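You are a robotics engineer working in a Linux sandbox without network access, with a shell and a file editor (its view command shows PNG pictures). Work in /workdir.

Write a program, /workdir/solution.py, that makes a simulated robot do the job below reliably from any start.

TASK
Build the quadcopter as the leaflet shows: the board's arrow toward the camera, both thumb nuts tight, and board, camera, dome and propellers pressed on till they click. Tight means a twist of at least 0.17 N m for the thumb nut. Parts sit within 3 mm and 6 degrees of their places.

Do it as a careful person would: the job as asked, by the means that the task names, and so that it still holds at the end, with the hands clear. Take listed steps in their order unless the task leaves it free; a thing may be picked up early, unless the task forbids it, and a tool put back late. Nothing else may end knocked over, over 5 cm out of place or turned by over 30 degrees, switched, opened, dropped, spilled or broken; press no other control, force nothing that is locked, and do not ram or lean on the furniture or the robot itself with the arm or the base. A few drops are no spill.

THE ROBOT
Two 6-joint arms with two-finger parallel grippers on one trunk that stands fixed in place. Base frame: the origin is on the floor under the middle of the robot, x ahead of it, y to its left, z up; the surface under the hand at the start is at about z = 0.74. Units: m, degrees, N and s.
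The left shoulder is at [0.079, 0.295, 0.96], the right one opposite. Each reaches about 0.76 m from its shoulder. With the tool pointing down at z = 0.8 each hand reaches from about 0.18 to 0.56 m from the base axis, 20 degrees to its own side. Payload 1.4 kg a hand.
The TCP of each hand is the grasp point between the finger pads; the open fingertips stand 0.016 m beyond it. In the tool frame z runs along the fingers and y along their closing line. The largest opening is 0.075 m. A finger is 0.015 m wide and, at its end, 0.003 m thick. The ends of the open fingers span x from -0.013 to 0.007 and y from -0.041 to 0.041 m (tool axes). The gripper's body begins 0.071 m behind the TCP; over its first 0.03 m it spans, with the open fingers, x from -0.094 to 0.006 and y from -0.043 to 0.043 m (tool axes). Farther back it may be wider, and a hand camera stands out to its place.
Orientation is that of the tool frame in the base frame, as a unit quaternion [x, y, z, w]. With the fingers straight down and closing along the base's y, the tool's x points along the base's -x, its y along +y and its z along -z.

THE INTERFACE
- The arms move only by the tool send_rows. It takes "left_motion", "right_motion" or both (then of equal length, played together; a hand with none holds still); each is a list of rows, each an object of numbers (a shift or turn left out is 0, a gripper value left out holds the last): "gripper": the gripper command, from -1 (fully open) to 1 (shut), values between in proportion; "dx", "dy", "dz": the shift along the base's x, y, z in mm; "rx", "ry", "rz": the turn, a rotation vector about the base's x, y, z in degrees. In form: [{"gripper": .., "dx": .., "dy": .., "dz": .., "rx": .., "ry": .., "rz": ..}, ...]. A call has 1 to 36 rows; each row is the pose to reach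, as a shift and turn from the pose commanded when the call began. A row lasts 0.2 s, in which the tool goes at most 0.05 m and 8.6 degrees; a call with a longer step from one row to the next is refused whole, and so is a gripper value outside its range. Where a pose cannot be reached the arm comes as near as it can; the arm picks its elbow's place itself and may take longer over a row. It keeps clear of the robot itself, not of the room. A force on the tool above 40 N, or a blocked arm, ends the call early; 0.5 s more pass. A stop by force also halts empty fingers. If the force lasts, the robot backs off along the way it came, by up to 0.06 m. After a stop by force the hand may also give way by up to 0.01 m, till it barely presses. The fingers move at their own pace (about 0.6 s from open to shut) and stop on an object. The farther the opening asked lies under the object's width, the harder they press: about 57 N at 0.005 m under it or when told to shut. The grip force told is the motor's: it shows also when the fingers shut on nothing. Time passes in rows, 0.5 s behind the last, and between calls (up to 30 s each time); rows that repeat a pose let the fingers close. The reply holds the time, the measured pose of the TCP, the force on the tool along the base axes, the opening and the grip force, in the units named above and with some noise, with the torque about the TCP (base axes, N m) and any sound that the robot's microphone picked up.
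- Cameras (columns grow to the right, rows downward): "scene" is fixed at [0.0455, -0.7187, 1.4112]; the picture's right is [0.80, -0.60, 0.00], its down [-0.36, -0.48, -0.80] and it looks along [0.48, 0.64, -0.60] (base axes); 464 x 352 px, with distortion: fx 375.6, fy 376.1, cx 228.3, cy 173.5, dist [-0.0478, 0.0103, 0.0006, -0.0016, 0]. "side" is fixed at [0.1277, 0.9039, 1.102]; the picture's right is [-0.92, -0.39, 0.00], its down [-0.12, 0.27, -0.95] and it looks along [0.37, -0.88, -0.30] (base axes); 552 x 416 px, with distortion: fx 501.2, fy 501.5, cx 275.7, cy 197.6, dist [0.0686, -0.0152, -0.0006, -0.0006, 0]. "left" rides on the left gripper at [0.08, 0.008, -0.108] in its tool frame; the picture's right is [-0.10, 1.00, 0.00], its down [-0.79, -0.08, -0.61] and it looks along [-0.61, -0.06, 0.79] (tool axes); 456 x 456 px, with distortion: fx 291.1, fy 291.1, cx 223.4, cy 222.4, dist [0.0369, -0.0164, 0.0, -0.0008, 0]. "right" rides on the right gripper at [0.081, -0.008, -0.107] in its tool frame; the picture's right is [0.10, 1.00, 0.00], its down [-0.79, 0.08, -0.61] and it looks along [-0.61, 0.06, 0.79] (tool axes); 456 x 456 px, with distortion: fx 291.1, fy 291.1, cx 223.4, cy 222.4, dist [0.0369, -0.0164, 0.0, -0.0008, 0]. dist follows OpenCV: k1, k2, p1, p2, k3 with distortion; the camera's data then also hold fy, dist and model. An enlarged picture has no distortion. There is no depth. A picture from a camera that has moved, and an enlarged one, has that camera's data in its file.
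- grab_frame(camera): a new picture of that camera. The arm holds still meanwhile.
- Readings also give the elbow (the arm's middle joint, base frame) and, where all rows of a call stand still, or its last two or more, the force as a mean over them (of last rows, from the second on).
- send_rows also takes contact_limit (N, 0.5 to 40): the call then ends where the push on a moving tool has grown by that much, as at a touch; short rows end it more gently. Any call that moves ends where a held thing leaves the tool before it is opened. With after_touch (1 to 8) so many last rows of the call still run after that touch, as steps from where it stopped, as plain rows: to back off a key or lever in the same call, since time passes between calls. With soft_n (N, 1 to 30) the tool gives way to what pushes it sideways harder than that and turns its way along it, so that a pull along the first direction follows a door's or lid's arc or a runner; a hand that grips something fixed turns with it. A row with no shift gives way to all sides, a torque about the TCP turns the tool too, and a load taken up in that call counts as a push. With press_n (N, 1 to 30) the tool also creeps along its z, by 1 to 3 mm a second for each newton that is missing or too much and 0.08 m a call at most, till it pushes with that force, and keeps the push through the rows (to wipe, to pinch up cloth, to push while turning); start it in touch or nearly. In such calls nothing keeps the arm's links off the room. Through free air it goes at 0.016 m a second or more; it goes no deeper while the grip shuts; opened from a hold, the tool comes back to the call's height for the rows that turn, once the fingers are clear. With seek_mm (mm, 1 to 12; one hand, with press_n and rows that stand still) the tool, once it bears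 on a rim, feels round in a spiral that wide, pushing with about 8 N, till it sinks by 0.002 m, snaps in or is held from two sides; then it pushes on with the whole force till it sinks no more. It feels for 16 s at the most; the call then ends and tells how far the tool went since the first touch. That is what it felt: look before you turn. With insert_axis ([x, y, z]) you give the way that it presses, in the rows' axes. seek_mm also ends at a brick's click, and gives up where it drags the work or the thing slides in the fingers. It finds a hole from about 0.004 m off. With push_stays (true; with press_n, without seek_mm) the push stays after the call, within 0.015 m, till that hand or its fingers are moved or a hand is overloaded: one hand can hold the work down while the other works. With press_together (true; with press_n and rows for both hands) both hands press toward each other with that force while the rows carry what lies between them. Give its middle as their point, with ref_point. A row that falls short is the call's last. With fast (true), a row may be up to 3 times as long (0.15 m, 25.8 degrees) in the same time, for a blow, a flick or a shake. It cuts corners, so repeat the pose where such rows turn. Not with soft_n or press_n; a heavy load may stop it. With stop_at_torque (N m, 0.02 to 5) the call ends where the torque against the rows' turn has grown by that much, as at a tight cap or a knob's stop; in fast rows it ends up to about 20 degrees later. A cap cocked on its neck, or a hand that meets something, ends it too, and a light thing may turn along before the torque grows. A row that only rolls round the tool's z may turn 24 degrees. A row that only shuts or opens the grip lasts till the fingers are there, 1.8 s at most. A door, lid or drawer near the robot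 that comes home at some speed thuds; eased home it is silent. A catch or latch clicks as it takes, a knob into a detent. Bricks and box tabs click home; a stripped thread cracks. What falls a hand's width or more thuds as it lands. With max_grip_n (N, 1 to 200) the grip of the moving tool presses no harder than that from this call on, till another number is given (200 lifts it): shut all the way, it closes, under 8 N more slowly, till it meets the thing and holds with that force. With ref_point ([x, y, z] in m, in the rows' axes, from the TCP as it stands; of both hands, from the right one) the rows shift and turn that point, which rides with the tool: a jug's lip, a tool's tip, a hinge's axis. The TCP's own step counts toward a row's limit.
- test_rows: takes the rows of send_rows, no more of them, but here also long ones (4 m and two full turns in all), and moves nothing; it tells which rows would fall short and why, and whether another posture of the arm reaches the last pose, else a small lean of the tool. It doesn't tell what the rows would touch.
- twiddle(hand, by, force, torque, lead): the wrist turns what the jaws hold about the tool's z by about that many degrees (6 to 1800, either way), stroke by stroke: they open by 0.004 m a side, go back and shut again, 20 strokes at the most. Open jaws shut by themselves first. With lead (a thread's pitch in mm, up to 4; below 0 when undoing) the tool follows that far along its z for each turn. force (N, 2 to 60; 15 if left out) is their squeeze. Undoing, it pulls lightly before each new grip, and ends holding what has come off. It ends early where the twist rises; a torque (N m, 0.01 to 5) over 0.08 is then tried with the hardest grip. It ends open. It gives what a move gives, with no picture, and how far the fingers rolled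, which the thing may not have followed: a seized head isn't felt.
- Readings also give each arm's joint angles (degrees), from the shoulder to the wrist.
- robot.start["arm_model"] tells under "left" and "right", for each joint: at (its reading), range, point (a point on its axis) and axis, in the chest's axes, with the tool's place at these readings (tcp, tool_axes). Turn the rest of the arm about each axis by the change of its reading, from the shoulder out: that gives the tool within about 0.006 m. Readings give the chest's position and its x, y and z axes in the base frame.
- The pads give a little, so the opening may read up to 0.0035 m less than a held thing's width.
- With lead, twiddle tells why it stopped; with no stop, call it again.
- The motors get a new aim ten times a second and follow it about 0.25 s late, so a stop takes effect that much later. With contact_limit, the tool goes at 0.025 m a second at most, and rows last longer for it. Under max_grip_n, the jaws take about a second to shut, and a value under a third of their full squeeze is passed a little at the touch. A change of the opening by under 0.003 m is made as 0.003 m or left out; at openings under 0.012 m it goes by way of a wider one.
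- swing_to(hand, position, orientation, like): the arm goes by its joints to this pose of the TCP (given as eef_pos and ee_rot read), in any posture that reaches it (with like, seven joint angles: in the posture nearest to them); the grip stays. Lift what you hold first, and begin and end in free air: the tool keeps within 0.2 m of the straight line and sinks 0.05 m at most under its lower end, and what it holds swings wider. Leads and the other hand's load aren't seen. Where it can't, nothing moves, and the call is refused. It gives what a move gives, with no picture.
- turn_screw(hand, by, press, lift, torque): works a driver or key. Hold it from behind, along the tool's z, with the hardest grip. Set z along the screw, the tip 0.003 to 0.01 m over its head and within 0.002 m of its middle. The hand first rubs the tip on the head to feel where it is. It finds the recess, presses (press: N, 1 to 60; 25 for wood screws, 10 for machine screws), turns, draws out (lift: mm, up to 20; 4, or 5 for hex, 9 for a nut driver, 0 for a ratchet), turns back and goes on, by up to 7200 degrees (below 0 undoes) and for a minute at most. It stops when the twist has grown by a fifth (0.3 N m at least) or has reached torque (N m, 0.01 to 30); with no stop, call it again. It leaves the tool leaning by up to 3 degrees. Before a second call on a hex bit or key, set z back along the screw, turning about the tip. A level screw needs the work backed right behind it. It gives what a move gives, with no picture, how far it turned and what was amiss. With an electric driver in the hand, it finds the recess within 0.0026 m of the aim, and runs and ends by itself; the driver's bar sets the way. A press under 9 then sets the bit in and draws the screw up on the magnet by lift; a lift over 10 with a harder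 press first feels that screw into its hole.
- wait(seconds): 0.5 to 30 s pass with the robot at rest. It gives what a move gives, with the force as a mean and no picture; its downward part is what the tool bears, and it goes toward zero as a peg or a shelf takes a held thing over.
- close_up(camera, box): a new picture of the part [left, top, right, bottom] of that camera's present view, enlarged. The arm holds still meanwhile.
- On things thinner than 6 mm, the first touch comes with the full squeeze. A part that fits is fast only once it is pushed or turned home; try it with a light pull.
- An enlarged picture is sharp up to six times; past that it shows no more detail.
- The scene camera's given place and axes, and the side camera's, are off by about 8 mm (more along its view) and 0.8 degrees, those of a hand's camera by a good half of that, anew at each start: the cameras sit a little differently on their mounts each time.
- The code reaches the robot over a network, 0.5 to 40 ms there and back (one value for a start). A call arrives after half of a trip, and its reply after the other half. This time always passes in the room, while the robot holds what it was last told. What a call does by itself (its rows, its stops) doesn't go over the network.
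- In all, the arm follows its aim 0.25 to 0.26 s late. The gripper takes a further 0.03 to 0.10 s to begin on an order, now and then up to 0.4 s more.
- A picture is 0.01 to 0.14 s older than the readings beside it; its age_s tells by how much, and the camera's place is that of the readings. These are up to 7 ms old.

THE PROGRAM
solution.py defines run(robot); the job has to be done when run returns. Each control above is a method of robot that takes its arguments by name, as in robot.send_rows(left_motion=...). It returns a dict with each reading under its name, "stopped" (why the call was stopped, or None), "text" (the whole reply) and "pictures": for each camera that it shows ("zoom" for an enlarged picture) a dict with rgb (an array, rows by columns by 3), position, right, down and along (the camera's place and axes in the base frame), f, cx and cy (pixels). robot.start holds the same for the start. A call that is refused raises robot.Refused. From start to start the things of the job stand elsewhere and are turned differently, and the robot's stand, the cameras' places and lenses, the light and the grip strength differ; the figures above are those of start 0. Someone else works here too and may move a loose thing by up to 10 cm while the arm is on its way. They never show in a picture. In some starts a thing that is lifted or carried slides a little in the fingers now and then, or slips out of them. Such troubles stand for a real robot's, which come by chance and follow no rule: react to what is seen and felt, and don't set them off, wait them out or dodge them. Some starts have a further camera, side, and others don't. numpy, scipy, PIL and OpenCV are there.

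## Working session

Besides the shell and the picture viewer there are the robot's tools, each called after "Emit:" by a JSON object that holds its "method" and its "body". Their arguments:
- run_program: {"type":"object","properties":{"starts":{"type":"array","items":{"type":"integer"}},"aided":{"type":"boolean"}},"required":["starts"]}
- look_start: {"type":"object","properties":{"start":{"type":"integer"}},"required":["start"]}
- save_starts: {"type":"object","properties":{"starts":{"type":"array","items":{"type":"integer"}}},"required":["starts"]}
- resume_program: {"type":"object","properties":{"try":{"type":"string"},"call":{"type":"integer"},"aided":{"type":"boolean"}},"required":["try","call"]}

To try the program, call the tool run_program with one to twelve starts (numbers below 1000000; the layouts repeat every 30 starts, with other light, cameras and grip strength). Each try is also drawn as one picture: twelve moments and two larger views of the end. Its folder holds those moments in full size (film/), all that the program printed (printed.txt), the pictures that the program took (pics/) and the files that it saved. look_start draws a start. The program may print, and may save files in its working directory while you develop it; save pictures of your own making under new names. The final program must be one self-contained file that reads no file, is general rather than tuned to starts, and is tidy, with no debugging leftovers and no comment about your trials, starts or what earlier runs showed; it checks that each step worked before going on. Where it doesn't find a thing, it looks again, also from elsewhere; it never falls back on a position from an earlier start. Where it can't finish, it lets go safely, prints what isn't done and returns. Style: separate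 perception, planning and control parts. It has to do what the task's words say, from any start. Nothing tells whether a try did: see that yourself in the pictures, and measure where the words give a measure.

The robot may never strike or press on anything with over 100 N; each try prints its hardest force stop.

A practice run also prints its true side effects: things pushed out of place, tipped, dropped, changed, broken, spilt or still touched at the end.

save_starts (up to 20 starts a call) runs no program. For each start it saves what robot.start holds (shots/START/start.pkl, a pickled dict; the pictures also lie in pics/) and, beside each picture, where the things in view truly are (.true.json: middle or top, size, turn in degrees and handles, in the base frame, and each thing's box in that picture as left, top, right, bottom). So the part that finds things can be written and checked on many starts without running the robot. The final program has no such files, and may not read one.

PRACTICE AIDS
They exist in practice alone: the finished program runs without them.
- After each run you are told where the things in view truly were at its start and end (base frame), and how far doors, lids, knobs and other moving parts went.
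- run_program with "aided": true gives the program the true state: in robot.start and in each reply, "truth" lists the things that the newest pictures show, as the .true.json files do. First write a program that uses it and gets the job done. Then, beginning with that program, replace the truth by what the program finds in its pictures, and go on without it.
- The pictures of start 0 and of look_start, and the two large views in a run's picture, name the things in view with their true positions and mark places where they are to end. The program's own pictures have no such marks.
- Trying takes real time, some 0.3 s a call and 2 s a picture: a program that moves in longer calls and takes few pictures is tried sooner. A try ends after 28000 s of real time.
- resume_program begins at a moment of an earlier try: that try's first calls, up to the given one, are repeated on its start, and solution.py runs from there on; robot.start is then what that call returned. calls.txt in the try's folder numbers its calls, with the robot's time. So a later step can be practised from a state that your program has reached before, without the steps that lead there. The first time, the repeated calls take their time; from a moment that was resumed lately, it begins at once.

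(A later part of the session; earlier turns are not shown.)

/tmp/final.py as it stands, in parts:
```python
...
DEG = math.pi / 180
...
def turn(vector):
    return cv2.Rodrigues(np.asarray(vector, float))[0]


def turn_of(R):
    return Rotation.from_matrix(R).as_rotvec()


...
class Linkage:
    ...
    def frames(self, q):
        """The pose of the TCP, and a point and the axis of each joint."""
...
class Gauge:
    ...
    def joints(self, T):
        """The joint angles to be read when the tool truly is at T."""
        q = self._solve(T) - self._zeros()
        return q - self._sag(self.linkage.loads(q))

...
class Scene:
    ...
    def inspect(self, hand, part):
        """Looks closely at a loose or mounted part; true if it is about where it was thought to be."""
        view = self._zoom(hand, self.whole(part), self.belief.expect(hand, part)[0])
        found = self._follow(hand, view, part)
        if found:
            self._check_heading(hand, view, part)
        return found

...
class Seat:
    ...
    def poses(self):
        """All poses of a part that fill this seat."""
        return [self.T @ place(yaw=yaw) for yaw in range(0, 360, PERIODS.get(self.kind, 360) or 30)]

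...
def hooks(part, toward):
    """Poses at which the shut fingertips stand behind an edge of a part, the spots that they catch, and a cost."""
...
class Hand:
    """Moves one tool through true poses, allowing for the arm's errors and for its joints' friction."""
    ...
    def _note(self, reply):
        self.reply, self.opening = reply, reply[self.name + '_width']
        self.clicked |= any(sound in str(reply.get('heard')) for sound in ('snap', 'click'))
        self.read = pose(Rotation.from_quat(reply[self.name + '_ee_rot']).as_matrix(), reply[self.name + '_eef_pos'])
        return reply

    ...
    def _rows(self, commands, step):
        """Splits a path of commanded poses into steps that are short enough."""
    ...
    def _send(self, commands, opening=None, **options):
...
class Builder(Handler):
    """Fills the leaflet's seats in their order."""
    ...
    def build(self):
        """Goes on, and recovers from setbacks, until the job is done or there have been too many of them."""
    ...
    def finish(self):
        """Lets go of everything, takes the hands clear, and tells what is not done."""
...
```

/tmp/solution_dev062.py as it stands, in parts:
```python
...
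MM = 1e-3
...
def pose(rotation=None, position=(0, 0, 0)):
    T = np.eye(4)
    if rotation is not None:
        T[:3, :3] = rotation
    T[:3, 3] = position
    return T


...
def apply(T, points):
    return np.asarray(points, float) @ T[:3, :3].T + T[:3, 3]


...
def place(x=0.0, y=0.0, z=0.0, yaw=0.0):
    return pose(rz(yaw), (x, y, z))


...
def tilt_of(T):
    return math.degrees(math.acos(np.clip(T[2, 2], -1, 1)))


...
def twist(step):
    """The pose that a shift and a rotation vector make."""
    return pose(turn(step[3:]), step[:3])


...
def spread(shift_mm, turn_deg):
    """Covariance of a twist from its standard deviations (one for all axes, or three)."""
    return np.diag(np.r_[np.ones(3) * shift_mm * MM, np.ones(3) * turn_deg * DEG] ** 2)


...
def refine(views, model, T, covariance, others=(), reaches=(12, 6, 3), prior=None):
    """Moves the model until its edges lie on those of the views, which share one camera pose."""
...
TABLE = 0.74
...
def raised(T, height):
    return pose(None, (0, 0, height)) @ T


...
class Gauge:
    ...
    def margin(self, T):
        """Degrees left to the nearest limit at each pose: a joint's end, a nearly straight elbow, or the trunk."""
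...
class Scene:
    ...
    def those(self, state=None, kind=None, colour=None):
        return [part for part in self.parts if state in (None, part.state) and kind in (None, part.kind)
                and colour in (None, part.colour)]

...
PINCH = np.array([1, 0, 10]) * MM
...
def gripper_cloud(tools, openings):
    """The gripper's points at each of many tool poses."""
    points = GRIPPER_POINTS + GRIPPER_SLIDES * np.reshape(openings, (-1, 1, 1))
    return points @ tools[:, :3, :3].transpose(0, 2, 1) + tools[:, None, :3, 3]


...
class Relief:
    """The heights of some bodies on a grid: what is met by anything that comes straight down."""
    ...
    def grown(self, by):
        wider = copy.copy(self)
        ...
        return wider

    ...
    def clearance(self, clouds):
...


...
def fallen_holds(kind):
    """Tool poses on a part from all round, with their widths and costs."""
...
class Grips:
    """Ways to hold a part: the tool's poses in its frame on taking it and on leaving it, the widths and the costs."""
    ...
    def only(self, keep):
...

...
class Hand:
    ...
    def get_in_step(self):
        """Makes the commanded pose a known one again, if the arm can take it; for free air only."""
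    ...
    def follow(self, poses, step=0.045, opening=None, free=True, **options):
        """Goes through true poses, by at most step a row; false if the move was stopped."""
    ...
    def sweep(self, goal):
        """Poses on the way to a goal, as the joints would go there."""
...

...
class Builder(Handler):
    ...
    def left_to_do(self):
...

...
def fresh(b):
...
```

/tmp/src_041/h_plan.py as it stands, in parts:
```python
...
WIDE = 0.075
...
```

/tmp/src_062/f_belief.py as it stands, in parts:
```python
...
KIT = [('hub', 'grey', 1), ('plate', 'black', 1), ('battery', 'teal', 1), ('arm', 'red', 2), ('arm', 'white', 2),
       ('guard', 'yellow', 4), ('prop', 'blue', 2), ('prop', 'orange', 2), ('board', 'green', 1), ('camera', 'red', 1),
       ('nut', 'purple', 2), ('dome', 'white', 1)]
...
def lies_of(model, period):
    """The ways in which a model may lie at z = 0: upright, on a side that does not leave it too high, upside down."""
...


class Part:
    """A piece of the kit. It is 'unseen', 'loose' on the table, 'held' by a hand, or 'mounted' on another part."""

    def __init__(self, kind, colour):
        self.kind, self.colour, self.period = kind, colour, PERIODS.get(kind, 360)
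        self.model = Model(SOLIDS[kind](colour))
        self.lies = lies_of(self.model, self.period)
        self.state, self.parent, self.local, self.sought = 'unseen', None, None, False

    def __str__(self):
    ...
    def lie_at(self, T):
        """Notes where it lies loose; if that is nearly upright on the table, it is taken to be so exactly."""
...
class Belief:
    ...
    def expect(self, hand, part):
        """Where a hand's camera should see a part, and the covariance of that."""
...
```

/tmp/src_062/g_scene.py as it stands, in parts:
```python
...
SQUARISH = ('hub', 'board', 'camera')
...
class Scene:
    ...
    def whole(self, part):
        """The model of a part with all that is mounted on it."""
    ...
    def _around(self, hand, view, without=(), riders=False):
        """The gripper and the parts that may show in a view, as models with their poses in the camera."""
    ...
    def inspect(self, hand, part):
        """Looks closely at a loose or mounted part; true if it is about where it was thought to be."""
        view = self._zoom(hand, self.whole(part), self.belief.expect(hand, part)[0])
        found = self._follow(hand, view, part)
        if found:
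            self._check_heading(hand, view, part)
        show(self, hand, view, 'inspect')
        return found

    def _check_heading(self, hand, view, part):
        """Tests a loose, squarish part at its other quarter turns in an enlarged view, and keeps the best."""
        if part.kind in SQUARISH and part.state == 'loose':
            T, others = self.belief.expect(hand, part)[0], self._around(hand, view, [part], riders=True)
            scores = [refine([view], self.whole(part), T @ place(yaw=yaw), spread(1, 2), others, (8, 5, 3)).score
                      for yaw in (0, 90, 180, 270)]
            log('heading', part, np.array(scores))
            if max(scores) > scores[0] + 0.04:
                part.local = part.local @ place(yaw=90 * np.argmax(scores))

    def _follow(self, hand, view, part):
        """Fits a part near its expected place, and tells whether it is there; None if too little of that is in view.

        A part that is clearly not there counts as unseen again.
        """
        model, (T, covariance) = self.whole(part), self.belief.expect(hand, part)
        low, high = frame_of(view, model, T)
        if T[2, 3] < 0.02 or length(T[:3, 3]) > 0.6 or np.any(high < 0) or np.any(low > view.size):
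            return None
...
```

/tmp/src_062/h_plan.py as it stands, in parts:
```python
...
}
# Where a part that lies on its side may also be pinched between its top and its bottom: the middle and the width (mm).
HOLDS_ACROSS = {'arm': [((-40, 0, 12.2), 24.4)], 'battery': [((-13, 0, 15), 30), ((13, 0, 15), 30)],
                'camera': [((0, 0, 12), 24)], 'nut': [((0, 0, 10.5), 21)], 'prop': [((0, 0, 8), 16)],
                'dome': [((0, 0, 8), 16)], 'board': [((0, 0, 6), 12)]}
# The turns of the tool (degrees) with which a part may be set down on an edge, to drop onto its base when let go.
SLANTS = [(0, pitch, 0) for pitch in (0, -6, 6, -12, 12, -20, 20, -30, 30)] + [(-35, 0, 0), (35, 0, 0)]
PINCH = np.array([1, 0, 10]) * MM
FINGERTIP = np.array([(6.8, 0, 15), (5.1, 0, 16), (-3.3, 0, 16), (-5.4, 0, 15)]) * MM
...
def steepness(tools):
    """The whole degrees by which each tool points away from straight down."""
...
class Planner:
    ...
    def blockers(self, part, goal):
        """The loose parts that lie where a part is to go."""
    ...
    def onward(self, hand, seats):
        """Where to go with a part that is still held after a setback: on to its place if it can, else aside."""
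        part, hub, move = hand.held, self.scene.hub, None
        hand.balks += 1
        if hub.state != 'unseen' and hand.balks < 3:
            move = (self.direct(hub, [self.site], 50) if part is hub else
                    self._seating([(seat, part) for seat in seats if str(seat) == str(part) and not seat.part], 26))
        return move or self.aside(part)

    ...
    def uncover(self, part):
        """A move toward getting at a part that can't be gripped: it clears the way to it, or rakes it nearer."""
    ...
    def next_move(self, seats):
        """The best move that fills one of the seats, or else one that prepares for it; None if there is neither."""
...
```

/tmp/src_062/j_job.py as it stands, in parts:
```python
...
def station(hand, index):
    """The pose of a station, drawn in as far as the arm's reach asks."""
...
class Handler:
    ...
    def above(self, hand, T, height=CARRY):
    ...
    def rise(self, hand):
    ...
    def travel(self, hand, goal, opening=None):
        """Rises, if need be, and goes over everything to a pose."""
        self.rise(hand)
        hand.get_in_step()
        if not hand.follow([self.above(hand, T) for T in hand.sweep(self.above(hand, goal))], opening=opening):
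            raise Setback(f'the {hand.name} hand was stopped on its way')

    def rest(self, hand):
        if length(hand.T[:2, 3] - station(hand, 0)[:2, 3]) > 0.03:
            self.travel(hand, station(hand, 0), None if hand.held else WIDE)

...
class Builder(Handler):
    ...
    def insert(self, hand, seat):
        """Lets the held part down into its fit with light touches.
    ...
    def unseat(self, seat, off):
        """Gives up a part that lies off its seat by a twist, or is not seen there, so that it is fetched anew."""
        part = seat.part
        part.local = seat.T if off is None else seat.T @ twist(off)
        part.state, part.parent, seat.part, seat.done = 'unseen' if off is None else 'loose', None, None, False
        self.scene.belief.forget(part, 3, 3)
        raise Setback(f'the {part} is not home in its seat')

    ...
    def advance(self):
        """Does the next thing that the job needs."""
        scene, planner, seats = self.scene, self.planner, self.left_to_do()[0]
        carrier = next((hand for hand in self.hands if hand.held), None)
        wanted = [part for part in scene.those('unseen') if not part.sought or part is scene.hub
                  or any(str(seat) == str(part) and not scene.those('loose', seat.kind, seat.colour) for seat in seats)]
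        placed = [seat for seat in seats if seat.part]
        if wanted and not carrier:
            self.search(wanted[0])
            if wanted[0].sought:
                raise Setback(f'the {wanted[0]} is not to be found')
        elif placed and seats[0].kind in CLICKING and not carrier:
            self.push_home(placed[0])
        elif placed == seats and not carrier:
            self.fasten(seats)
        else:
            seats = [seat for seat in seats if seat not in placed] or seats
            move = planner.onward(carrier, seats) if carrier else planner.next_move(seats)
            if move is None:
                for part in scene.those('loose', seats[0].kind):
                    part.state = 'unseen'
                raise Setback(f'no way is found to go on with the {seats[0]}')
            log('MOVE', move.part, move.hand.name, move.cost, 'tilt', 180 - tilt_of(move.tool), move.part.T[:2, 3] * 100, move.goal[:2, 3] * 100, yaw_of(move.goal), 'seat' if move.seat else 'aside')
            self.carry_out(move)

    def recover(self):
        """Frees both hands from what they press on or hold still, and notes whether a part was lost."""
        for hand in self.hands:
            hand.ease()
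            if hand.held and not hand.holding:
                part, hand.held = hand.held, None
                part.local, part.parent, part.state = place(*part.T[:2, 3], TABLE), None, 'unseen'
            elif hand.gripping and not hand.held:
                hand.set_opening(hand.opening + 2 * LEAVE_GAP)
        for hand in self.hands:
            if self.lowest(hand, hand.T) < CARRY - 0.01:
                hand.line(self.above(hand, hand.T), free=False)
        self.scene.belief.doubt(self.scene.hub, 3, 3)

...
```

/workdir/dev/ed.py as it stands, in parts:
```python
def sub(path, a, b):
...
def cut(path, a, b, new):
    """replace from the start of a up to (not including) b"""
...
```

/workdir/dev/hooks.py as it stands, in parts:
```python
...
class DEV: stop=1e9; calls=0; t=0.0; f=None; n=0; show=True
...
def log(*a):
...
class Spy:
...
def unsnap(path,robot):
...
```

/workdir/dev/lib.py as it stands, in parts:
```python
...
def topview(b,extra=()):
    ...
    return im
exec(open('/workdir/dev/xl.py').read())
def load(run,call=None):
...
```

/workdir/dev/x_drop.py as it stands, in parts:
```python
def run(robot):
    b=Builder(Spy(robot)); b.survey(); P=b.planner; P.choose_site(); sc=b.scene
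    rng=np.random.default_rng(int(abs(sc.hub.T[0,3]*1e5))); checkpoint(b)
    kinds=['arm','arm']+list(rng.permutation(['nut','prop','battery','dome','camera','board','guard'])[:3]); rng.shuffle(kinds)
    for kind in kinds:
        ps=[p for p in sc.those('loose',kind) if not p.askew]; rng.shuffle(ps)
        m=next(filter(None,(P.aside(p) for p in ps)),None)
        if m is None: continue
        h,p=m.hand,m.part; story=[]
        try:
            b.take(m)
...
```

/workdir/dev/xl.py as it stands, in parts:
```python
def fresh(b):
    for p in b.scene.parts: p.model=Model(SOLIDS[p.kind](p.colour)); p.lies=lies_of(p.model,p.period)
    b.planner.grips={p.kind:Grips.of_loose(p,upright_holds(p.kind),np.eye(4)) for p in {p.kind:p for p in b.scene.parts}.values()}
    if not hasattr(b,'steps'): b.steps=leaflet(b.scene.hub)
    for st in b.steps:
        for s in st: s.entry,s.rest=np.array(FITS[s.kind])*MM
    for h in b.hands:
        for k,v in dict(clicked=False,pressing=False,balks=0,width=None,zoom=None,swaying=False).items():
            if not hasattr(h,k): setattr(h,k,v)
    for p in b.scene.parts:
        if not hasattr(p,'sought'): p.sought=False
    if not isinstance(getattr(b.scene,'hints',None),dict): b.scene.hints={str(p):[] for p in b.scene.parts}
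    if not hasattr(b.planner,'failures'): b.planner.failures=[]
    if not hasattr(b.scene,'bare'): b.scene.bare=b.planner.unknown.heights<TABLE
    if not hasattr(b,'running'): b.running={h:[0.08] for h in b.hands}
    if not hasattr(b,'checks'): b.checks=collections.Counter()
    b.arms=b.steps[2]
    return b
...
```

```bash
cd /workdir && for d in runs/0{41,42,44,45,46,48,51,53,62}_*; do [ -f $d/log.txt ] || continue; awk -v d=$(basename $d) '/ MOVE /{m=$4" "$5" "$NF; mc=$1} / gripped /{g=$1} /left the tool/{ s=$0; sub(/.*stopped=/,"",s); print d, $1, m, "after grip +"($1-g), "rows="$5, substr(s,1,110)}' $d/log.txt; done | awk '$8+0<12' | cut -c1-200
```

```text
041_start90 262 red arm seat after grip +1 rows=3 stopped in row 3 (right hand): the held thing left the tool; the commanded pose is now the measured one  right
042_start129 845 yellow guard seat after grip +1 rows=3 stopped in row 3 (right hand): the held thing left the tool; the commanded pose is now the measured one  right
044_start137 287 white arm seat after grip +1 rows=3 stopped in row 3 (left hand): the held thing left the tool; the commanded pose is now the measured one  left j
044_start141 86 grey hub aside after grip +1 rows=3 stopped in row 3 (left hand): the held thing left the tool; the commanded pose is now the measured one  left j
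044_start141 187 teal battery aside after grip +1 rows=3 stopped in row 3 (left hand): the held thing left the tool; the commanded pose is now the measured one  left j
044_start150 890 yellow guard seat after grip +1 rows=3 stopped in row 3 (left hand): the held thing left the tool; the commanded pose is now the measured one  left j
045_start161 1010 teal battery seat after grip +1 rows=3 stopped in row 3 (right hand): the held thing left the tool; the commanded pose is now the measured one  right
045_start162 1091 teal battery seat after grip +3 rows=7 stopped in row 5 (left hand): the held thing left the tool; the commanded pose is now the measured one  left j
045_start187 391 red arm seat after grip +1 rows=3 stopped in row 3 (left hand): the held thing left the tool; the commanded pose is now the measured one  left j
045_start187 506 black plate seat after grip +1 rows=3 stopped in row 3 (right hand): the held thing left the tool; the commanded pose is now the measured one  right
045_start203 406 white arm seat after grip +1 rows=3 stopped in row 3 (left hand): the held thing left the tool; the commanded pose is now the measured one  left j
046_start165 523 grey hub aside after grip +1 rows=3 stopped in row 3 (right hand): the held thing left the tool; the commanded pose is now the measured one  right
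046_start166 3580 teal battery seat after grip +1 rows=3 stopped in row 3 (left hand): the held thing left the tool; the commanded pose is now the measured one  left j
046_start166 3637 teal battery seat after grip +1 rows=3 stopped in row 3 (left hand): the held thing left the tool; the commanded pose is now the measured one  left j
046_start177 1615 white arm seat after grip +1 rows=3 stopped in row 3 (right hand): the held thing left the tool; the commanded pose is now the measured one  right
048_start179 891 yellow guard seat after grip +1 rows=3 stopped in row 3 (right hand): the held thing left the tool; the commanded pose is now the measured one  right
048_start181 1153 teal battery aside after grip +1 rows=3 stopped in row 3 (right hand): the held thing left the tool; the commanded pose is now the measured one  right
048_start182 339 red arm seat after grip +1 rows=3 stopped in row 3 (right hand): the held thing left the tool; the commanded pose is now the measured one  right
051_start202 151 grey hub aside after grip +1 rows=3 stopped in row 3 (right hand): the held thing left the tool; the commanded pose is now the measured one  right
051_start202 1150 teal battery seat after grip +1 rows=3 stopped in row 3 (right hand): the held thing left the tool; the commanded pose is now the measured one  right
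051_start202 1164 teal battery seat after grip +3 rows=10 stopped in row 5 (right hand): the held thing left the tool; the commanded pose is now the measured one  right
051_start212 1038 teal battery aside after grip +7 rows=3 stopped in row 3 (right hand): the held thing left the tool; the commanded pose is now the measured one  right
053_start232 470 red arm seat after grip +1 rows=3 stopped in row 3 (left hand): the held thing left the tool; the commanded pose is now the measured one  left j
062_start243 1133 yellow guard seat after grip +3 rows=11 stopped in row 4 (right hand): the held thing left the tool; the commanded pose is now the measured one  right
062_start244 1272 teal battery seat after grip +1 rows=3 stopped in row 3 (left hand): the held thing left the tool; the commanded pose is now the measured one  left j
062_start246 171 white arm aside after grip +1 rows=3 stopped in row 3 (left hand): the held thing left the tool; the commanded pose is now the measured one  left j
062_start250 289 teal battery aside after grip +1 rows=3 stopped in row 3 (left hand): the held thing left the tool; the commanded pose is now the measured one  left j
```

```bash
cd /workdir && python3 - <<'EOF'
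import sys; sys.path.insert(0,'dev')
from ed import *
# B: which way up
sub('f_belief.py','''class Part:
    """A piece''','''def lookalikes_of(model):
    """The quarter and half turns about a model's axis, at half its height, that leave its size much the same."""
    size = np.ptp(model.corners, axis=0)
    centre, turns = np.array([0, 0, size[2] / 2]), Rotation.create_group('O').as_matrix()
    return [pose(R, centre - R @ centre) for R in sorted(turns, key=lambda R: -np.trace(R))
            if np.abs(np.abs(R) @ size - size).max() < 8 * MM]


class Part:
    """A piece''')
sub('f_belief.py','''        self.lies = lies_of(self.model, self.period)
        self.state, self.parent, self.local, self.sought = 'unseen', None, None, False
''','''        self.lies, self.lookalikes = lies_of(self.model, self.period), lookalikes_of(self.model)
        self.state, self.parent, self.local = 'unseen', None, None
        self.sought = self.dropped = False
''')
cut('g_scene.py','    def _check_heading(','    def _follow(','''    def _check_lie(self, hand, view, part):
        """Tests a loose part in an enlarged view against the turns in which it looks much alike, and keeps the best.

        Only a part that has been dropped may lie any other way than upright.
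        """
        turns = [T for T in part.lookalikes if part.dropped or (part.kind in SQUARISH and tilt_of(T) < 1)]
        if turns and part.state == 'loose':
            T, others = self.belief.expect(hand, part)[0], self._around(hand, view, [part], riders=True)
            scores = [refine([view], self.whole(part), T @ other, spread(2, 2), others, (12, 8, 5, 3)).score
                      for other in turns]
            log('lie', part, tilt_of(part.T), scores[0], [(round(s, 2), round(tilt_of(part.T @ o))) for s, o in sorted(zip(scores, turns), key=lambda x: -x[0])[:6]])
            if max(scores) > scores[0] + 0.04:
                part.lie_at(part.T @ turns[np.argmax(scores)])

''')
s=open('src/g_scene.py').read().replace('_check_heading','_check_lie'); open('src/g_scene.py','w').write(s)
sub('j_job.py','''                part.local, part.parent, part.state = place(*part.T[:2, 3], TABLE), None, 'unseen'
''','''                part.local, part.parent, part.state, part.dropped = place(*part.T[:2, 3], TABLE), None, 'unseen', True
''')
sub('j_job.py','''        part.local = seat.T if off is None else seat.T @ twist(off)
''','''        part.local, part.dropped = seat.T if off is None else seat.T @ twist(off), True
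''')
# A: hub lost while holding
sub('j_job.py','''        """Rises, if need be, and goes over everything to a pose."""
        self.rise(hand)
        hand.get_in_step()
        if not hand.follow([self.above(hand, T) for T in hand.sweep(self.above(hand, goal))], opening=opening):
''','''        """Rises, if need be, and goes over everything to a pose; empty fingers go to an opening on the way."""
        self.rise(hand)
        hand.get_in_step()
        path = [self.above(hand, T) for T in hand.sweep(self.above(hand, goal))]
        if not hand.follow(path, opening=None if hand.held else opening):
''')
sub('j_job.py',"station(hand, 0), None if hand.held else WIDE)","station(hand, 0), WIDE)")
sub('j_job.py',"        if wanted and not carrier:","        if wanted and (not carrier or wanted[0] is scene.hub):")
sub('h_plan.py',"        if hub.state != 'unseen' and hand.balks < 3:","        if hand.balks < 3:")
sub('/workdir/dev/xl.py',"        if not hasattr(p,'sought'): p.sought=False\n","        if not hasattr(p,'sought'): p.sought=False\n        if not hasattr(p,'dropped'): p.dropped=False\n        p.lookalikes=lookalikes_of(p.model)\n")
EOF
grep -n "def next_move" -A48 src/h_plan.py; python3 - <<'EOF'
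exec(open('/workdir/dev/lib.py').read())
for k,c,_ in KIT: print(k,len(Part(k,c).lookalikes),np.ptp(Part(k,c).model.corners,axis=0)*1000,len(Part(k,c).lies))
EOF
```

```text
457:    def next_move(self, seats):
458-        """The best move that fills one of the seats, or else one that prepares for it; None if there is neither."""
459-        hub, site = self.scene.hub, self.site if self.site is not None else self.choose_site()
460-        move = self.clear([part for part in self.scene.parts if part.askew and part is not hub])
461-        if move:
462-            return move
463-        off_site = length(hub.T[:2, 3] - site[:2, 3]) > 0.015 or abs(wrap(yaw_of(inv(site) @ hub.T))) > 8
464-        if not self.scene.those('mounted', 'arm') and (off_site or self.overhang(hub.T, 6) > self.overhang(site, 12)):
465-            return self.site_move()
466-        self.site = hub.T
467-        pairs = [(seat, part) for seat in seats for part in self.scene.those('loose', seat.kind, seat.colour)]
468-        in_the_way = self.in_zone(self.zone(self.scene.hub.T))
469-        if seats[0].kind not in ('camera', 'board'):
470-            far = self.cut_off()
471-            move = (self.clear([part for part in in_the_way if part.kind != seats[0].kind] + far)
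472-                    or next(filter(None, map(self.uncover, far)), None))
473-            if move:
474-                return move
475-        for steepest in (16, 24):
476-            move = self._seating(pairs, steepest)
477-            if move:
478-                return move.part.kind == 'camera' and self.clear(self.under_holder(move)) or move
479-            for part in in_the_way + [part for _, part in pairs]:
480-                goals = [T for seat, same in pairs if same is part for T in seat.poses()[:4]]
481-                move = self.aside(part, goals, steepest)
482-                if move:
483-                    return move
484-        return next(filter(None, (self.uncover(part) for part in dict.fromkeys(part for _, part in pairs))), None)
485-
486-    def _seating(self, pairs, steepest):
487-        """The best move of a part straight into a seat, among some pairs of a seat and a part; or None."""
488-        moves = []
489-        for seat, part in pairs:
490-            move = None if self.blockers(part, seat.T) else self.direct(part, seat.poses(), steepest, seat.parent)
491-            if move:
492-                move.seat = seat
493-                moves.append(move)
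494-        return min(moves, key=lambda move: move.cost, default=None)
495-
496-    def zone(self, site, radius=None):
497-        """A relief of the room that the quadcopter needs at a site; with a radius, of that for the hub alone."""
498-        solids = [prism(circle(0, 0, radius or 105), 0, 90, 'grey')]
499-        if radius is None:
500-            solids += [prism(circle(REACH, 0, 72), 0, 90, 'grey').turned(yaw) for yaw in ARM_COLOURS]
501-        return Relief.of_table([(Model(solids), site)])
502-
503-    def in_zone(self, zone):
504-        return [part for part in self.scene.those('loose') if part.kind != 'hub'
505-                and zone.under(apply(part.T, part.model.corners)).max() > TABLE]
hub 8 [136. 136.  67.] 2
plate 4 [124.   88.   16.3] 2
battery 8 [36.7  74.   30.05] 3
arm 4 [106.35  40.7   51.  ] 4
arm 4 [106.35  40.7   51.  ] 4
guard 4 [ 93.7  111.07  28.  ] 2
prop 8 [98.86 16.66 16.  ] 3
prop 8 [98.86 16.66 16.  ] 3
board 8 [36.  36.  12.3] 6
camera 24 [22. 29. 24.] 6
nut 24 [24.6  24.6  21.05] 3
dome 8 [34.1 34.1 16. ] 3
```

```bash
cd /workdir && python3 - <<'EOF'
import sys; sys.path.insert(0,'dev')
from ed import *
cut('h_plan.py','# Where a part that lies on its side may also','# The turns of the tool','''# Where a part that lies on its side may also be pinched between its top and its bottom: the middle and the width (mm).
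HOLDS_ACROSS = {
    'arm': [((-40, 0, 12.2), 24.4), ((-69, 0, 16.75), 13.5), ((0, -8, 21.5), 43), ((0, 8, 21.5), 43)],
    'battery': [((x, y, 15), 30) for x in (-13, 13) for y in (-20, 0, 20)], 'camera': [((0, 0, 12), 24)],
    'nut': [((0, 0, 10.5), 21)], 'prop': [((0, 0, 8), 16)], 'dome': [((0, 0, 8), 16)], 'board': [((0, 0, 6), 12)],
}
''')
sub('h_plan.py','''        pairs = [(seat, part) for seat in seats for part in self.scene.those('loose', seat.kind, seat.colour)]
''','''        pairs = [(seat, part) for seat in seats for part in self.scene.those('loose', seat.kind, seat.colour)
                 if not self.blockers(part, seat.T)]
''')
sub('h_plan.py','''        return next(filter(None, (self.uncover(part) for part in dict.fromkeys(part for _, part in pairs))), None)
''','''        return next(filter(None, map(self.uncover, dict.fromkeys([part for _, part in pairs] + in_the_way))), None)
''')
EOF
cat > /tmp/r2.py <<'EOF'
exec(open('/workdir/dev/lib.py').read())
b=fresh(unsnap('/tmp/snap_263.pkl',None)); P=b.planner; arm=[p for p in b.scene.parts if p.askew][0]
t=time.time(); m=P.next_move(b.left_to_do()[0]); print(time.time()-t, m.part is arm, m.hand.name, m.cost, m.width, steepness((arm.T@m.tool)[None]), tilt_of(m.goal), m.goal[:3,3])
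EOF
python3 /tmp/r2.py
```

```text
4.338486433029175 False right 3.3281923864319327 0 [90.] 0.0 [ 0.52 -0.28  0.74]
```

```bash
cd /workdir && cat > /tmp/r2.py <<'EOF'
exec(open('/workdir/dev/lib.py').read())
b=fresh(unsnap('/tmp/snap_263.pkl',None)); P=b.planner; arm=[p for p in b.scene.parts if p.askew][0]
room=P.room(arm)
al=Grips(arm.model,*zip(*fallen_holds('arm'))); al=al.only(steepness(arm.T@al.picks)<55)
own=Relief([(arm.model,pose(arm.T[:3,:3]))],(-0.12,-0.12),(.24,.24),.5*MM,-1.).grown(1.5*MM)
cl=np.min([own.clearance(gripper_cloud(pose(arm.T[:3,:3])@al.picks,al.widths+2*g)) for g in (.005,.006)],axis=0)
tools=arm.T@al.picks; rc=room.margins[0].clearance(gripper_cloud(tools,al.widths+.012))
mg=[np.minimum(h.gauge.margin(tools),h.gauge.margin(raised(tools,.07))) for h in b.hands]
for i in range(len(cl)):
    if max(mg[0][i],mg[1][i])>0: print((apply(al.picks[i],PINCH)*1000).round(),al.widths[i].round(4),steepness(tools)[i],'own',round(cl[i]*1000),'room',round(rc[i]*1000),round(mg[0][i]),round(mg[1][i]))
cv2.imwrite('v/b.png',cv2.resize(topview(b)[200:600,350:950],None,fx=2,fy=2))
EOF
python3 /tmp/r2.py | sort | awk '{k=$1$2$3$4$5; if (c[k]++<4) print}'
```

```text
[ 0.  0. 30.] 0.0279 12.0 own -23 room 15 2 -20
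[ 0.  0. 30.] 0.0279 17.0 own -32 room -15 -20 2
[ 0.  0. 30.] 0.0279 17.0 own -32 room -15 -54 14
[ 0.  0. 30.] 0.0279 20.0 own -28 room -15 12 13
[ 0.  0. 31.] 0.0279 19.0 own -31 room -14 -58 12
[ 0.  0. 31.] 0.0279 33.0 own -36 room -33 -64 12
[ 0.  0. 31.] 0.0279 42.0 own -35 room -30 -53 2
[ 0.  0. 31.] 0.0279 48.0 own -40 room -46 -54 13
[ 0.  0. 34.] 0.0279 17.0 own -26 room -15 -54 14
[ 0.  0. 34.] 0.0279 17.0 own -3 room -15 -20 0
[ 0.  0. 34.] 0.0279 19.0 own -23 room -14 -58 11
[ 0.  0. 34.] 0.0279 20.0 own -28 room -15 -50 12
[ 0.  8. 22.] 0.043 12.0 own -1 room 17 13 -51
[ 0.  8. 22.] 0.043 12.0 own -1 room 24 7 -20
[ 0.  8. 22.] 0.043 22.0 own -1 room 23 14 -20
[ 0.  8. 22.] 0.043 22.0 own -2 room 12 11 -51
[ 0. -8. 22.] 0.043 12.0 own -17 room 1 13 -51
[ 0. -8. 22.] 0.043 12.0 own -17 room 8 11 -20
[ 0. -8. 22.] 0.043 18.0 own -17 room 8 2 -53
[ 0. -8. 22.] 0.043 22.0 own -17 room 7 16 -11
[-40.   0.  12.] 0.0244 12.0 own -3 room -50 16 -20
[-40.   0.  12.] 0.0244 12.0 own 57 room -54 11 -51
[-40.   0.  12.] 0.0244 18.0 own 6 room -53 11 -53
[-40.   0.  12.] 0.0244 22.0 own -1 room -51 14 15
[-40.   0.  12.] 0.0244 22.0 own 54 room -53 9 -51
[-40.   0.  12.] 0.0244 28.0 own 5 room -52 6 -55
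[-40.   0.  12.] 0.0244 3.0 own -4 room -53 16 -20
[-40.   0.  12.] 0.0244 3.0 own 55 room -54 12 -51
[-40.   0.  12.] 0.0244 32.0 own 1 room -49 12 16
[-40.   0.  12.] 0.0244 32.0 own 50 room -55 8 -51
[-40.   0.  12.] 0.0244 42.0 own 44 room -56 6 -51
[-40.   0.  12.] 0.0244 42.0 own 63 room -50 10 16
[-40.   0.  12.] 0.0244 52.0 own 119 room -57 6 -53
[-40.   0.  12.] 0.0244 52.0 own 64 room -51 9 16
[-40.   0.  12.] 0.0244 8.0 own -6 room -52 10 -20
[-40.   0.  12.] 0.0244 8.0 own 19 room -54 14 -52
[-69.   0.  17.] 0.0135 12.0 own 17 room -39 14 15
[-69.   0.  17.] 0.0135 12.0 own 55 room -7 9 -49
[-69.   0.  17.] 0.0135 18.0 own -4 room -50 5 -20
[-69.   0.  17.] 0.0135 18.0 own 40 room -26 14 -52
[-69.   0.  17.] 0.0135 22.0 own 122 room -9 7 -49
[-69.   0.  17.] 0.0135 22.0 own 31 room -34 12 16
[-69.   0.  17.] 0.0135 28.0 own 20 room -32 10 -54
[-69.   0.  17.] 0.0135 3.0 own 56 room -9 11 -50
[-69.   0.  17.] 0.0135 3.0 own 7 room -42 16 -20
[-69.   0.  17.] 0.0135 32.0 own 126 room -11 6 -49
[-69.   0.  17.] 0.0135 32.0 own 67 room -13 10 16
[-69.   0.  17.] 0.0135 38.0 own 10 room -38 4 -55
[-69.   0.  17.] 0.0135 42.0 own 143 room -31 5 -50
[-69.   0.  17.] 0.0135 42.0 own 66 room -6 9 17
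[-69.   0.  17.] 0.0135 52.0 own 106 room -28 7 17
[-69.   0.  17.] 0.0135 8.0 own 0 room -47 12 -20
[-69.   0.  17.] 0.0135 8.0 own 54 room -10 12 -51
```

View /workdir/v/b.png

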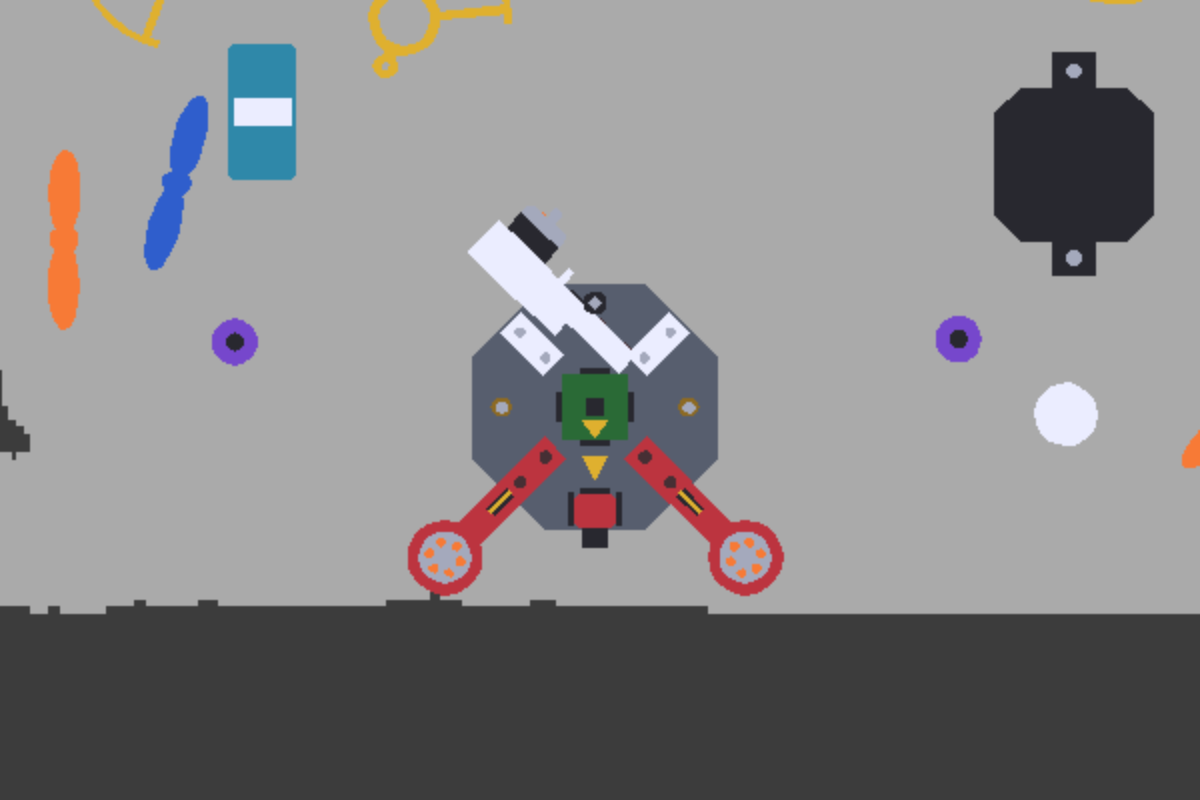

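```bash
cd /workdir && python3 - <<'EOF'
import sys; sys.path.insert(0,'dev')
from ed import *
sub('h_plan.py',"((0, -8, 21.5), 43), ((0, 8, 21.5), 43)]","((0, -11.5, 21.5), 43), ((0, 11.5, 21.5), 43)]")
EOF
cat > /tmp/r2.py <<'EOF'
exec(open('/workdir/dev/lib.py').read())
b=fresh(unsnap('/tmp/snap_263.pkl',None)); P=b.planner; arm=[p for p in b.scene.parts if p.askew][0]
t=time.time(); m=P.next_move(b.left_to_do()[0]); print(time.time()-t, m.part is arm, m.hand.name, m.cost, m.width, steepness((arm.T@m.tool)[None]), tilt_of(m.goal), m.goal[:3,3])
EOF
python3 /tmp/r2.py
cat > dev/drops.py <<'EOF'
DROP=dict(p=0.0,rng=None,row=None,n=0,last=-99,kinds=None)
_follow=Hand.follow
def _dropping(self,poses,step=0.045,opening=None,free=True,**options):
    import inspect
    names=[f.function for f in inspect.stack(0)[1:5]]
    lift=names[:3]==['line','go','take']; carry=names[:2]==['travel','bring']
    if self.held is not None and (lift or carry) and len(poses)>=3 and DROP['p']:
        if DROP['rng'] is None: DROP['rng']=np.random.default_rng(int(abs(self.linkage.foot[0]*1e7+self.T[0,3]*1e5))%100000)
        rng=DROP['rng']; w=(DROP['kinds'] or {}).get(self.held.kind,1.0)
        if rng.random()<DROP['p']*w*(0.6 if lift else 1) and DEV.calls-DROP['last']>25:
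            k=len(poses)-1 if lift else int(rng.integers(max(2,len(poses)//2),len(poses)))
            a=rng.uniform(0,6.28); axis=np.array([np.cos(a),np.sin(a),0])*rng.uniform(0,7)*DEG
            tail=[poses[min(k+j,len(poses)-1)] for j in range(3)]
            tail=[pose(turn(axis*(j+1))@T[:3,:3],T[:3,3]) for j,T in enumerate(tail)]
            if min(self.gauge.margin(T) for T in tail)<0: tail=[poses[min(k+j,len(poses)-1)] for j in range(3)]
            rows=list(self._rows([self.linkage.frames(self.gauge.joints(T)+self.bias)[0] for T in list(poses[:k])+tail],step))
            out=[]
            for j,T in enumerate(rows[:36]):
                v=np.r_[(T[:3,3]-self.command[:3,3])/MM,turn_of(T[:3,:3]@self.command[:3,:3].T)/DEG]
                out.append(dict(zip(('dx','dy','dz','rx','ry','rz'),v.round(3).tolist())))
                if j>=len(rows[:36])-2: out[-1]['gripper']=float(np.clip(1-2*(self.opening+.016)/WIDE,-1,1))
            self._note(self.robot.send_rows(**{self.name+'_motion':out})); self.command=rows[:36][-1]
            self._send([self.command],0); self.in_step=False
            DROP['n']+=1; DROP['last']=DEV.calls
            log('DROPPED',self.held,'lift' if lift else f'carry {k}/{len(poses)}',self.T[:3,3]*100)
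            return False
    return _follow(self,poses,step,opening,free,**options)
Hand.follow=_dropping
EOF
cat > dev/stress.sh <<'EOF'
#!/bin/bash
# stress.sh P [kinds dict] : dev build that drops parts on purpose
cat > /tmp/xs.py <<PY
def run(robot):
    global MOST_SETBACKS
    MOST_SETBACKS=${3:-40}
    DROP['p']=$1; DROP['kinds']=${2:-None}
    b=Builder(Spy(robot)); streak=[0]; adv=b.advance
    def advance():
        n=sum(map(len,b.left_to_do()))
        streak[:]=[streak[0]+1 if streak[-1]==n else 0,n]
        if streak[0]>22: log('GIVE UP'); raise Enough
        Builder.advance(b)
    Builder.step=Builder.advance
    try:
        with contextlib.suppress(Enough): watched(b)
    finally: b.finish()
def watched(b):
    adv=Builder.advance; state=[0,-1,0]
    def advance(self):
        n=sum(map(len,self.left_to_do()))
        state[:]=[state[0]+1 if state[1:]==[n,DROP['n']] else 0,n,DROP['n']]
        if state[0]>14: log('GIVE UP'); raise Enough
        adv(self)
    Builder.advance=advance
    b.build()
PY
python3 - <<'PY'
s=open('/tmp/xs.py').read(); i=s.index("    b=Builder(Spy(robot)); streak"); j=s.index("    try:\n        with")
open('/tmp/xs.py','w').write(s[:i]+"    b=Builder(Spy(robot))\n"+s[j:])
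PY
/workdir/dev/mk.sh dev/hooks.py dev/xl.py dev/drops.py /tmp/xs.py
EOF
chmod +x dev/stress.sh; dev/stress.sh 0.22 "dict(hub=.5,camera=2.5,board=2,dome=2,arm=.8,guard=.8,prop=.8,plate=2,battery=1.5,nut=1.3)"; tail -25 solution.py
```

```text
0.4959828853607178 True left 18.256867729465533 0.043000000000000003 [12.] 0.0 [0.39 0.18 0.74]
            self._send([self.command],0); self.in_step=False
            DROP['n']+=1; DROP['last']=DEV.calls
            log('DROPPED',self.held,'lift' if lift else f'carry {k}/{len(poses)}',self.T[:3,3]*100)
            return False
    return _follow(self,poses,step,opening,free,**options)
Hand.follow=_dropping


def run(robot):
    global MOST_SETBACKS
    MOST_SETBACKS=40
    DROP['p']=0.22; DROP['kinds']=dict(hub=.5,camera=2.5,board=2,dome=2,arm=.8,guard=.8,prop=.8,plate=2,battery=1.5,nut=1.3)
    b=Builder(Spy(robot))
    try:
        with contextlib.suppress(Enough): watched(b)
    finally: b.finish()
def watched(b):
    adv=Builder.advance; state=[0,-1,0]
    def advance(self):
        n=sum(map(len,self.left_to_do()))
        state[:]=[state[0]+1 if state[1:]==[n,DROP['n']] else 0,n,DROP['n']]
        if state[0]>14: log('GIVE UP'); raise Enough
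        adv(self)
    Builder.advance=advance
    b.build()
```

Emit:
{"method": "run_program", "body": {"starts": [261,263,264,229,230,232,235,237,238,240,243,249]}}

```text
start 261: the program ran to its end; ended at 2332 s after 2317 calls; force stops 0; side effects: none; picture: runs/064_start261/film.png
truly, at the start (base frame, m): quadcopter hub middle [0.453, 0.031, 0.773], turned -90.0 degrees; motor arm middle [0.327, -0.192, 0.765], turned -84.0 degrees; rotor guard middle [0.543, -0.24, 0.754], turned -89.0 degrees; motor arm middle [0.3, 0.176, 0.765], turned 4.0 degrees; rotor guard middle [0.541, 0.209, 0.754], turned 87.0 degrees; motor arm middle [0.401, 0.212, 0.765], turned 96.0 degrees; rotor guard middle [0.531, 0.349, 0.754], turned -96.0 degrees; motor arm middle [0.437, -0.281, 0.765], turned -91.0 degrees; rotor guard middle [0.61, -0.38, 0.754], turned 148.0 degrees; top plate middle [0.456, -0.112, 0.748], turned 13.0 degrees; flight battery middle [0.234, 0.091, 0.755], turned -152.0 degrees; kit propeller middle [0.312, -0.357, 0.748], turned 70.0 degrees; kit propeller middle [0.404, 0.307, 0.748], turned -7.0 degrees; kit propeller middle [0.271, 0.338, 0.748], turned 179.0 degrees; kit propeller middle [0.459, -0.394, 0.748], turned 4.0 degrees; control board middle [0.578, 0.048, 0.745], turned 175.0 degrees
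truly, at the end (base frame, m): quadcopter hub middle [0.349, -0.002, 0.773], turned -94.0 degrees; motor arm middle [0.285, -0.058, 0.766], turned -139.0 degrees; rotor guard middle [0.251, -0.087, 0.778], turned -138.0 degrees; motor arm middle [0.294, 0.062, 0.766], turned 131.0 degrees; rotor guard middle [0.434, -0.1, 0.778], turned -48.0 degrees; motor arm middle [0.414, 0.052, 0.766], turned 39.0 degrees; rotor guard middle [0.449, 0.081, 0.778], turned 39.0 degrees; motor arm middle [0.405, -0.066, 0.766], turned -49.0 degrees; rotor guard middle [0.265, 0.096, 0.778], turned 131.0 degrees; top plate middle [0.349, -0.002, 0.772], turned 86.0 degrees; flight battery middle [0.349, -0.002, 0.783], turned -95.0 degrees; kit propeller middle [0.26, -0.079, 0.791], turned 41.0 degrees; kit propeller middle [0.273, 0.087, 0.791], turned -49.0 degrees; kit propeller middle [0.44, 0.073, 0.791], turned -141.0 degrees; kit propeller middle [0.426, -0.091, 0.791], turned -48.0 degrees; control board middle [0.349, -0.002, 0.756], turned -95.0 degrees
Setback: the purple nut is not where it was.
Setback: the left hand was stopped on its way.
Setback: the black plate is not to be found.
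Setback: the left hand was stopped.
Setback: the right hand was stopped.
Setback: the left hand was stopped on its way.
Setback: the right hand was stopped.
Setback: the black plate is not to be found.
Setback: the black plate does not lie as planned.
Setback: the left hand was stopped.
Setback: the left hand was stopped on its way.
Setback: the teal battery does not lie as planned.
Setback: the left hand was stopped.
Setback: the left hand was stopped.
Setback: no way is found to go on with the white dome.
Setback: no way is found to go on with the white dome.
Setback: the white dome is not to be found.
Setback: the white dome is not to be found.
Setback: the white dome is not to be found.
Setback: the white dome is not to be found.
Setback: no way is found to go on with the white dome.
Setback: the white dome is not to be found.
Setback: the white dome is not to be found.
Setback: the white dome is not to be found.
Not done: the white dome.

start 263: the program ran to its end; ended at 2891 s after 1696 calls; force stops 0; side effects: qd arm2 on the floor; picture: runs/064_start263/film.png
truly, at the start (base frame, m): quadcopter hub middle [0.538, -0.114, 0.773], turned -92.0 degrees; motor arm middle [0.374, -0.159, 0.765], turned -59.0 degrees; rotor guard middle [0.691, -0.298, 0.754], turned -171.0 degrees; motor arm middle [0.538, 0.119, 0.765], turned -97.0 degrees; rotor guard middle [0.645, 0.093, 0.754], turned -22.0 degrees; motor arm middle [0.37, 0.265, 0.765], turned -10.0 degrees; rotor guard middle [0.672, 0.233, 0.754], turned 97.0 degrees; motor arm middle [0.56, -0.419, 0.765], turned -124.0 degrees; rotor guard middle [0.705, -0.447, 0.754], turned -157.0 degrees; top plate middle [0.547, -0.285, 0.748], turned 0.0 degrees; flight battery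 middle [0.675, -0.034, 0.755], turned -141.0 degrees; kit propeller middle [0.422, -0.372, 0.748], turned -48.0 degrees; kit propeller middle [0.542, 0.223, 0.748], turned -14.0 degrees; kit propeller middle [0.51, 0.286, 0.748], turned -2.0 degrees; kit propeller middle [0.412, -0.482, 0.748], turned 144.0 degrees; control board middle [0.412, 0.131, 0.745], turned -162.0 degrees
truly, at the end (base frame, m): quadcopter hub middle [0.422, -0.019, 0.773], turned -94.0 degrees; motor arm middle [0.358, -0.075, 0.766], turned -139.0 degrees; rotor guard middle [0.691, -0.298, 0.754], turned -171.0 degrees; motor arm middle [0.366, 0.045, 0.766], turned 131.0 degrees; rotor guard middle [0.475, -0.446, 0.754], turned -120.0 degrees; motor arm middle [-0.385, 0.36, 0.025], turned 27.0 degrees; rotor guard middle [0.389, -0.202, 0.754], turned -30.0 degrees; motor arm middle [0.477, -0.084, 0.766], turned -49.0 degrees; rotor guard middle [0.661, -0.429, 0.754], turned -145.0 degrees; top plate middle [0.547, -0.285, 0.748], turned 0.0 degrees; flight battery middle [0.48, -0.353, 0.755], turned -120.0 degrees; kit propeller middle [0.422, -0.372, 0.748], turned -48.0 degrees; kit propeller middle [0.569, 0.152, 0.749], turned -9.0 degrees; kit propeller middle [0.511, 0.281, 0.748], turned -41.0 degrees; kit propeller middle [0.412, -0.482, 0.748], turned 144.0 degrees; control board middle [0.422, -0.019, 0.756], turned -95.0 degrees
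Setback: the left hand was stopped.
Setback: the left hand was stopped on its way.
Setback: the blue prop does not lie as planned.
Setback: the blue prop does not lie as planned.
Setback: the blue prop does not lie as planned.
Setback: the left hand was stopped on its way.
Setback: the left hand was stopped.
Setback: the left hand was stopped on its way.
Setback: the left hand was stopped on its way.
Setback: something is in the way of the left hand.
Setback: something is in the way of the left hand.
Setback: something is in the way of the left hand.
Setback: something is in the way of the left hand.
Setback: something is in the way of the left hand.
Setback: something is in the way of the left hand.
Setback: the left hand was stopped.
Setback: the right hand was stopped.
Setback: the left hand was stopped.
Setback: the white arm is not to be found.
Setback: the white arm is not to be found.
Setback: the white arm is not to be found.
Setback: the white arm is not to be found.
Setback: the white arm is not to be found.
Setback: the white arm is not to be found.
Setback: the white arm is not to be found.
Setback: the white arm is not to be found.
Setback: the white arm is not to be found.
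Setback: the white arm is not to be found.
Setback: the white arm is not to be found.
Setback: the white arm is not to be found.
Setback: the white arm is not to be found.
Setback: the white arm is not to be found.
Setback: the white arm is not to be found.
Not done: the white arm.
Not done: the black plate.
Not done: the purple nut.
Not done: the purple nut.
Not done: the yellow guard.
Not done: the yellow guard.
Not done: the yellow guard.
Not done: the yellow guard.
Not done: the blue prop.
Not done: the orange prop.
Not done: the blue prop.
Not done: the orange prop.
Not done: the teal battery.
Not done: the white dome.

start 264: the program ran to its end; ended at 1595 s after 1566 calls; force stops 0; side effects: none; picture: runs/064_start264/film.png
truly, at the start (base frame, m): quadcopter hub middle [0.456, 0.058, 0.773], turned -89.0 degrees; motor arm middle [0.253, -0.18, 0.765], turned -85.0 degrees; rotor guard middle [0.578, -0.185, 0.754], turned -94.0 degrees; motor arm middle [0.262, 0.27, 0.765], turned 109.0 degrees; rotor guard middle [0.551, 0.263, 0.754], turned 87.0 degrees; motor arm middle [0.374, 0.315, 0.765], turned 167.0 degrees; rotor guard middle [0.551, 0.386, 0.754], turned 97.0 degrees; motor arm middle [0.427, -0.23, 0.765], turned -93.0 degrees; rotor guard middle [0.73, -0.318, 0.754], turned 151.0 degrees; top plate middle [0.44, -0.1, 0.748], turned 0.0 degrees; flight battery middle [0.596, 0.152, 0.755], turned -119.0 degrees; kit propeller middle [0.334, -0.272, 0.748], turned -11.0 degrees; kit propeller middle [0.273, 0.106, 0.748], turned -29.0 degrees; kit propeller middle [0.31, 0.403, 0.748], turned -18.0 degrees; kit propeller middle [0.422, -0.366, 0.748], turned 0.0 degrees; control board middle [0.276,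 0.008, 0.745], turned -15.0 degrees
truly, at the end (base frame, m): quadcopter hub middle [0.355, 0.042, 0.773], turned -91.0 degrees; motor arm middle [0.295, -0.018, 0.766], turned -136.0 degrees; rotor guard middle [0.263, -0.048, 0.778], turned -136.0 degrees; motor arm middle [0.296, 0.102, 0.766], turned 135.0 degrees; rotor guard middle [0.449, 0.132, 0.778], turned 43.0 degrees; motor arm middle [0.416, 0.101, 0.766], turned 44.0 degrees; rotor guard middle [0.264, 0.134, 0.778], turned 135.0 degrees; motor arm middle [0.415, -0.019, 0.766], turned -46.0 degrees; rotor guard middle [0.446, -0.051, 0.778], turned -46.0 degrees; top plate middle [0.356, 0.041, 0.772], turned -91.0 degrees; flight battery middle [0.356, 0.042, 0.783], turned -91.0 degrees; kit propeller middle [0.271, -0.04, 0.791], turned 43.0 degrees; kit propeller middle [0.273, 0.125, 0.791], turned -44.0 degrees; kit propeller middle [0.44, 0.124, 0.791], turned -137.0 degrees; kit propeller middle [0.438, -0.042, 0.791], turned -45.0 degrees; control board middle [0.355, 0.042, 0.756], turned -90.0 degrees
Setback: the blue prop is not where it was.
Setback: the left hand was stopped.
Setback: the right hand was stopped.
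Setback: the right hand was stopped on its way.
Setback: the right hand was stopped.
Setback: the left hand was stopped on its way.
Setback: the left hand was stopped.
Setback: the left hand was stopped.
Setback: the right hand was stopped on its way.
Setback: the right hand was stopped.
Setback: the left hand was stopped on its way.
Setback: no way is found to go on with the orange prop.
Setback: the orange prop does not lie as planned.
Setback: no way is found to go on with the orange prop.
Setback: the orange prop does not lie as planned.
Setback: no way is found to go on with the orange prop.
Setback: the orange prop does not lie as planned.
Setback: no way is found to go on with the orange prop.
Setback: the left hand was stopped.

start 229: the program ran to its end; ended at 1396 s after 1117 calls; force stops 0; side effects: none; picture: runs/064_start229/film.png
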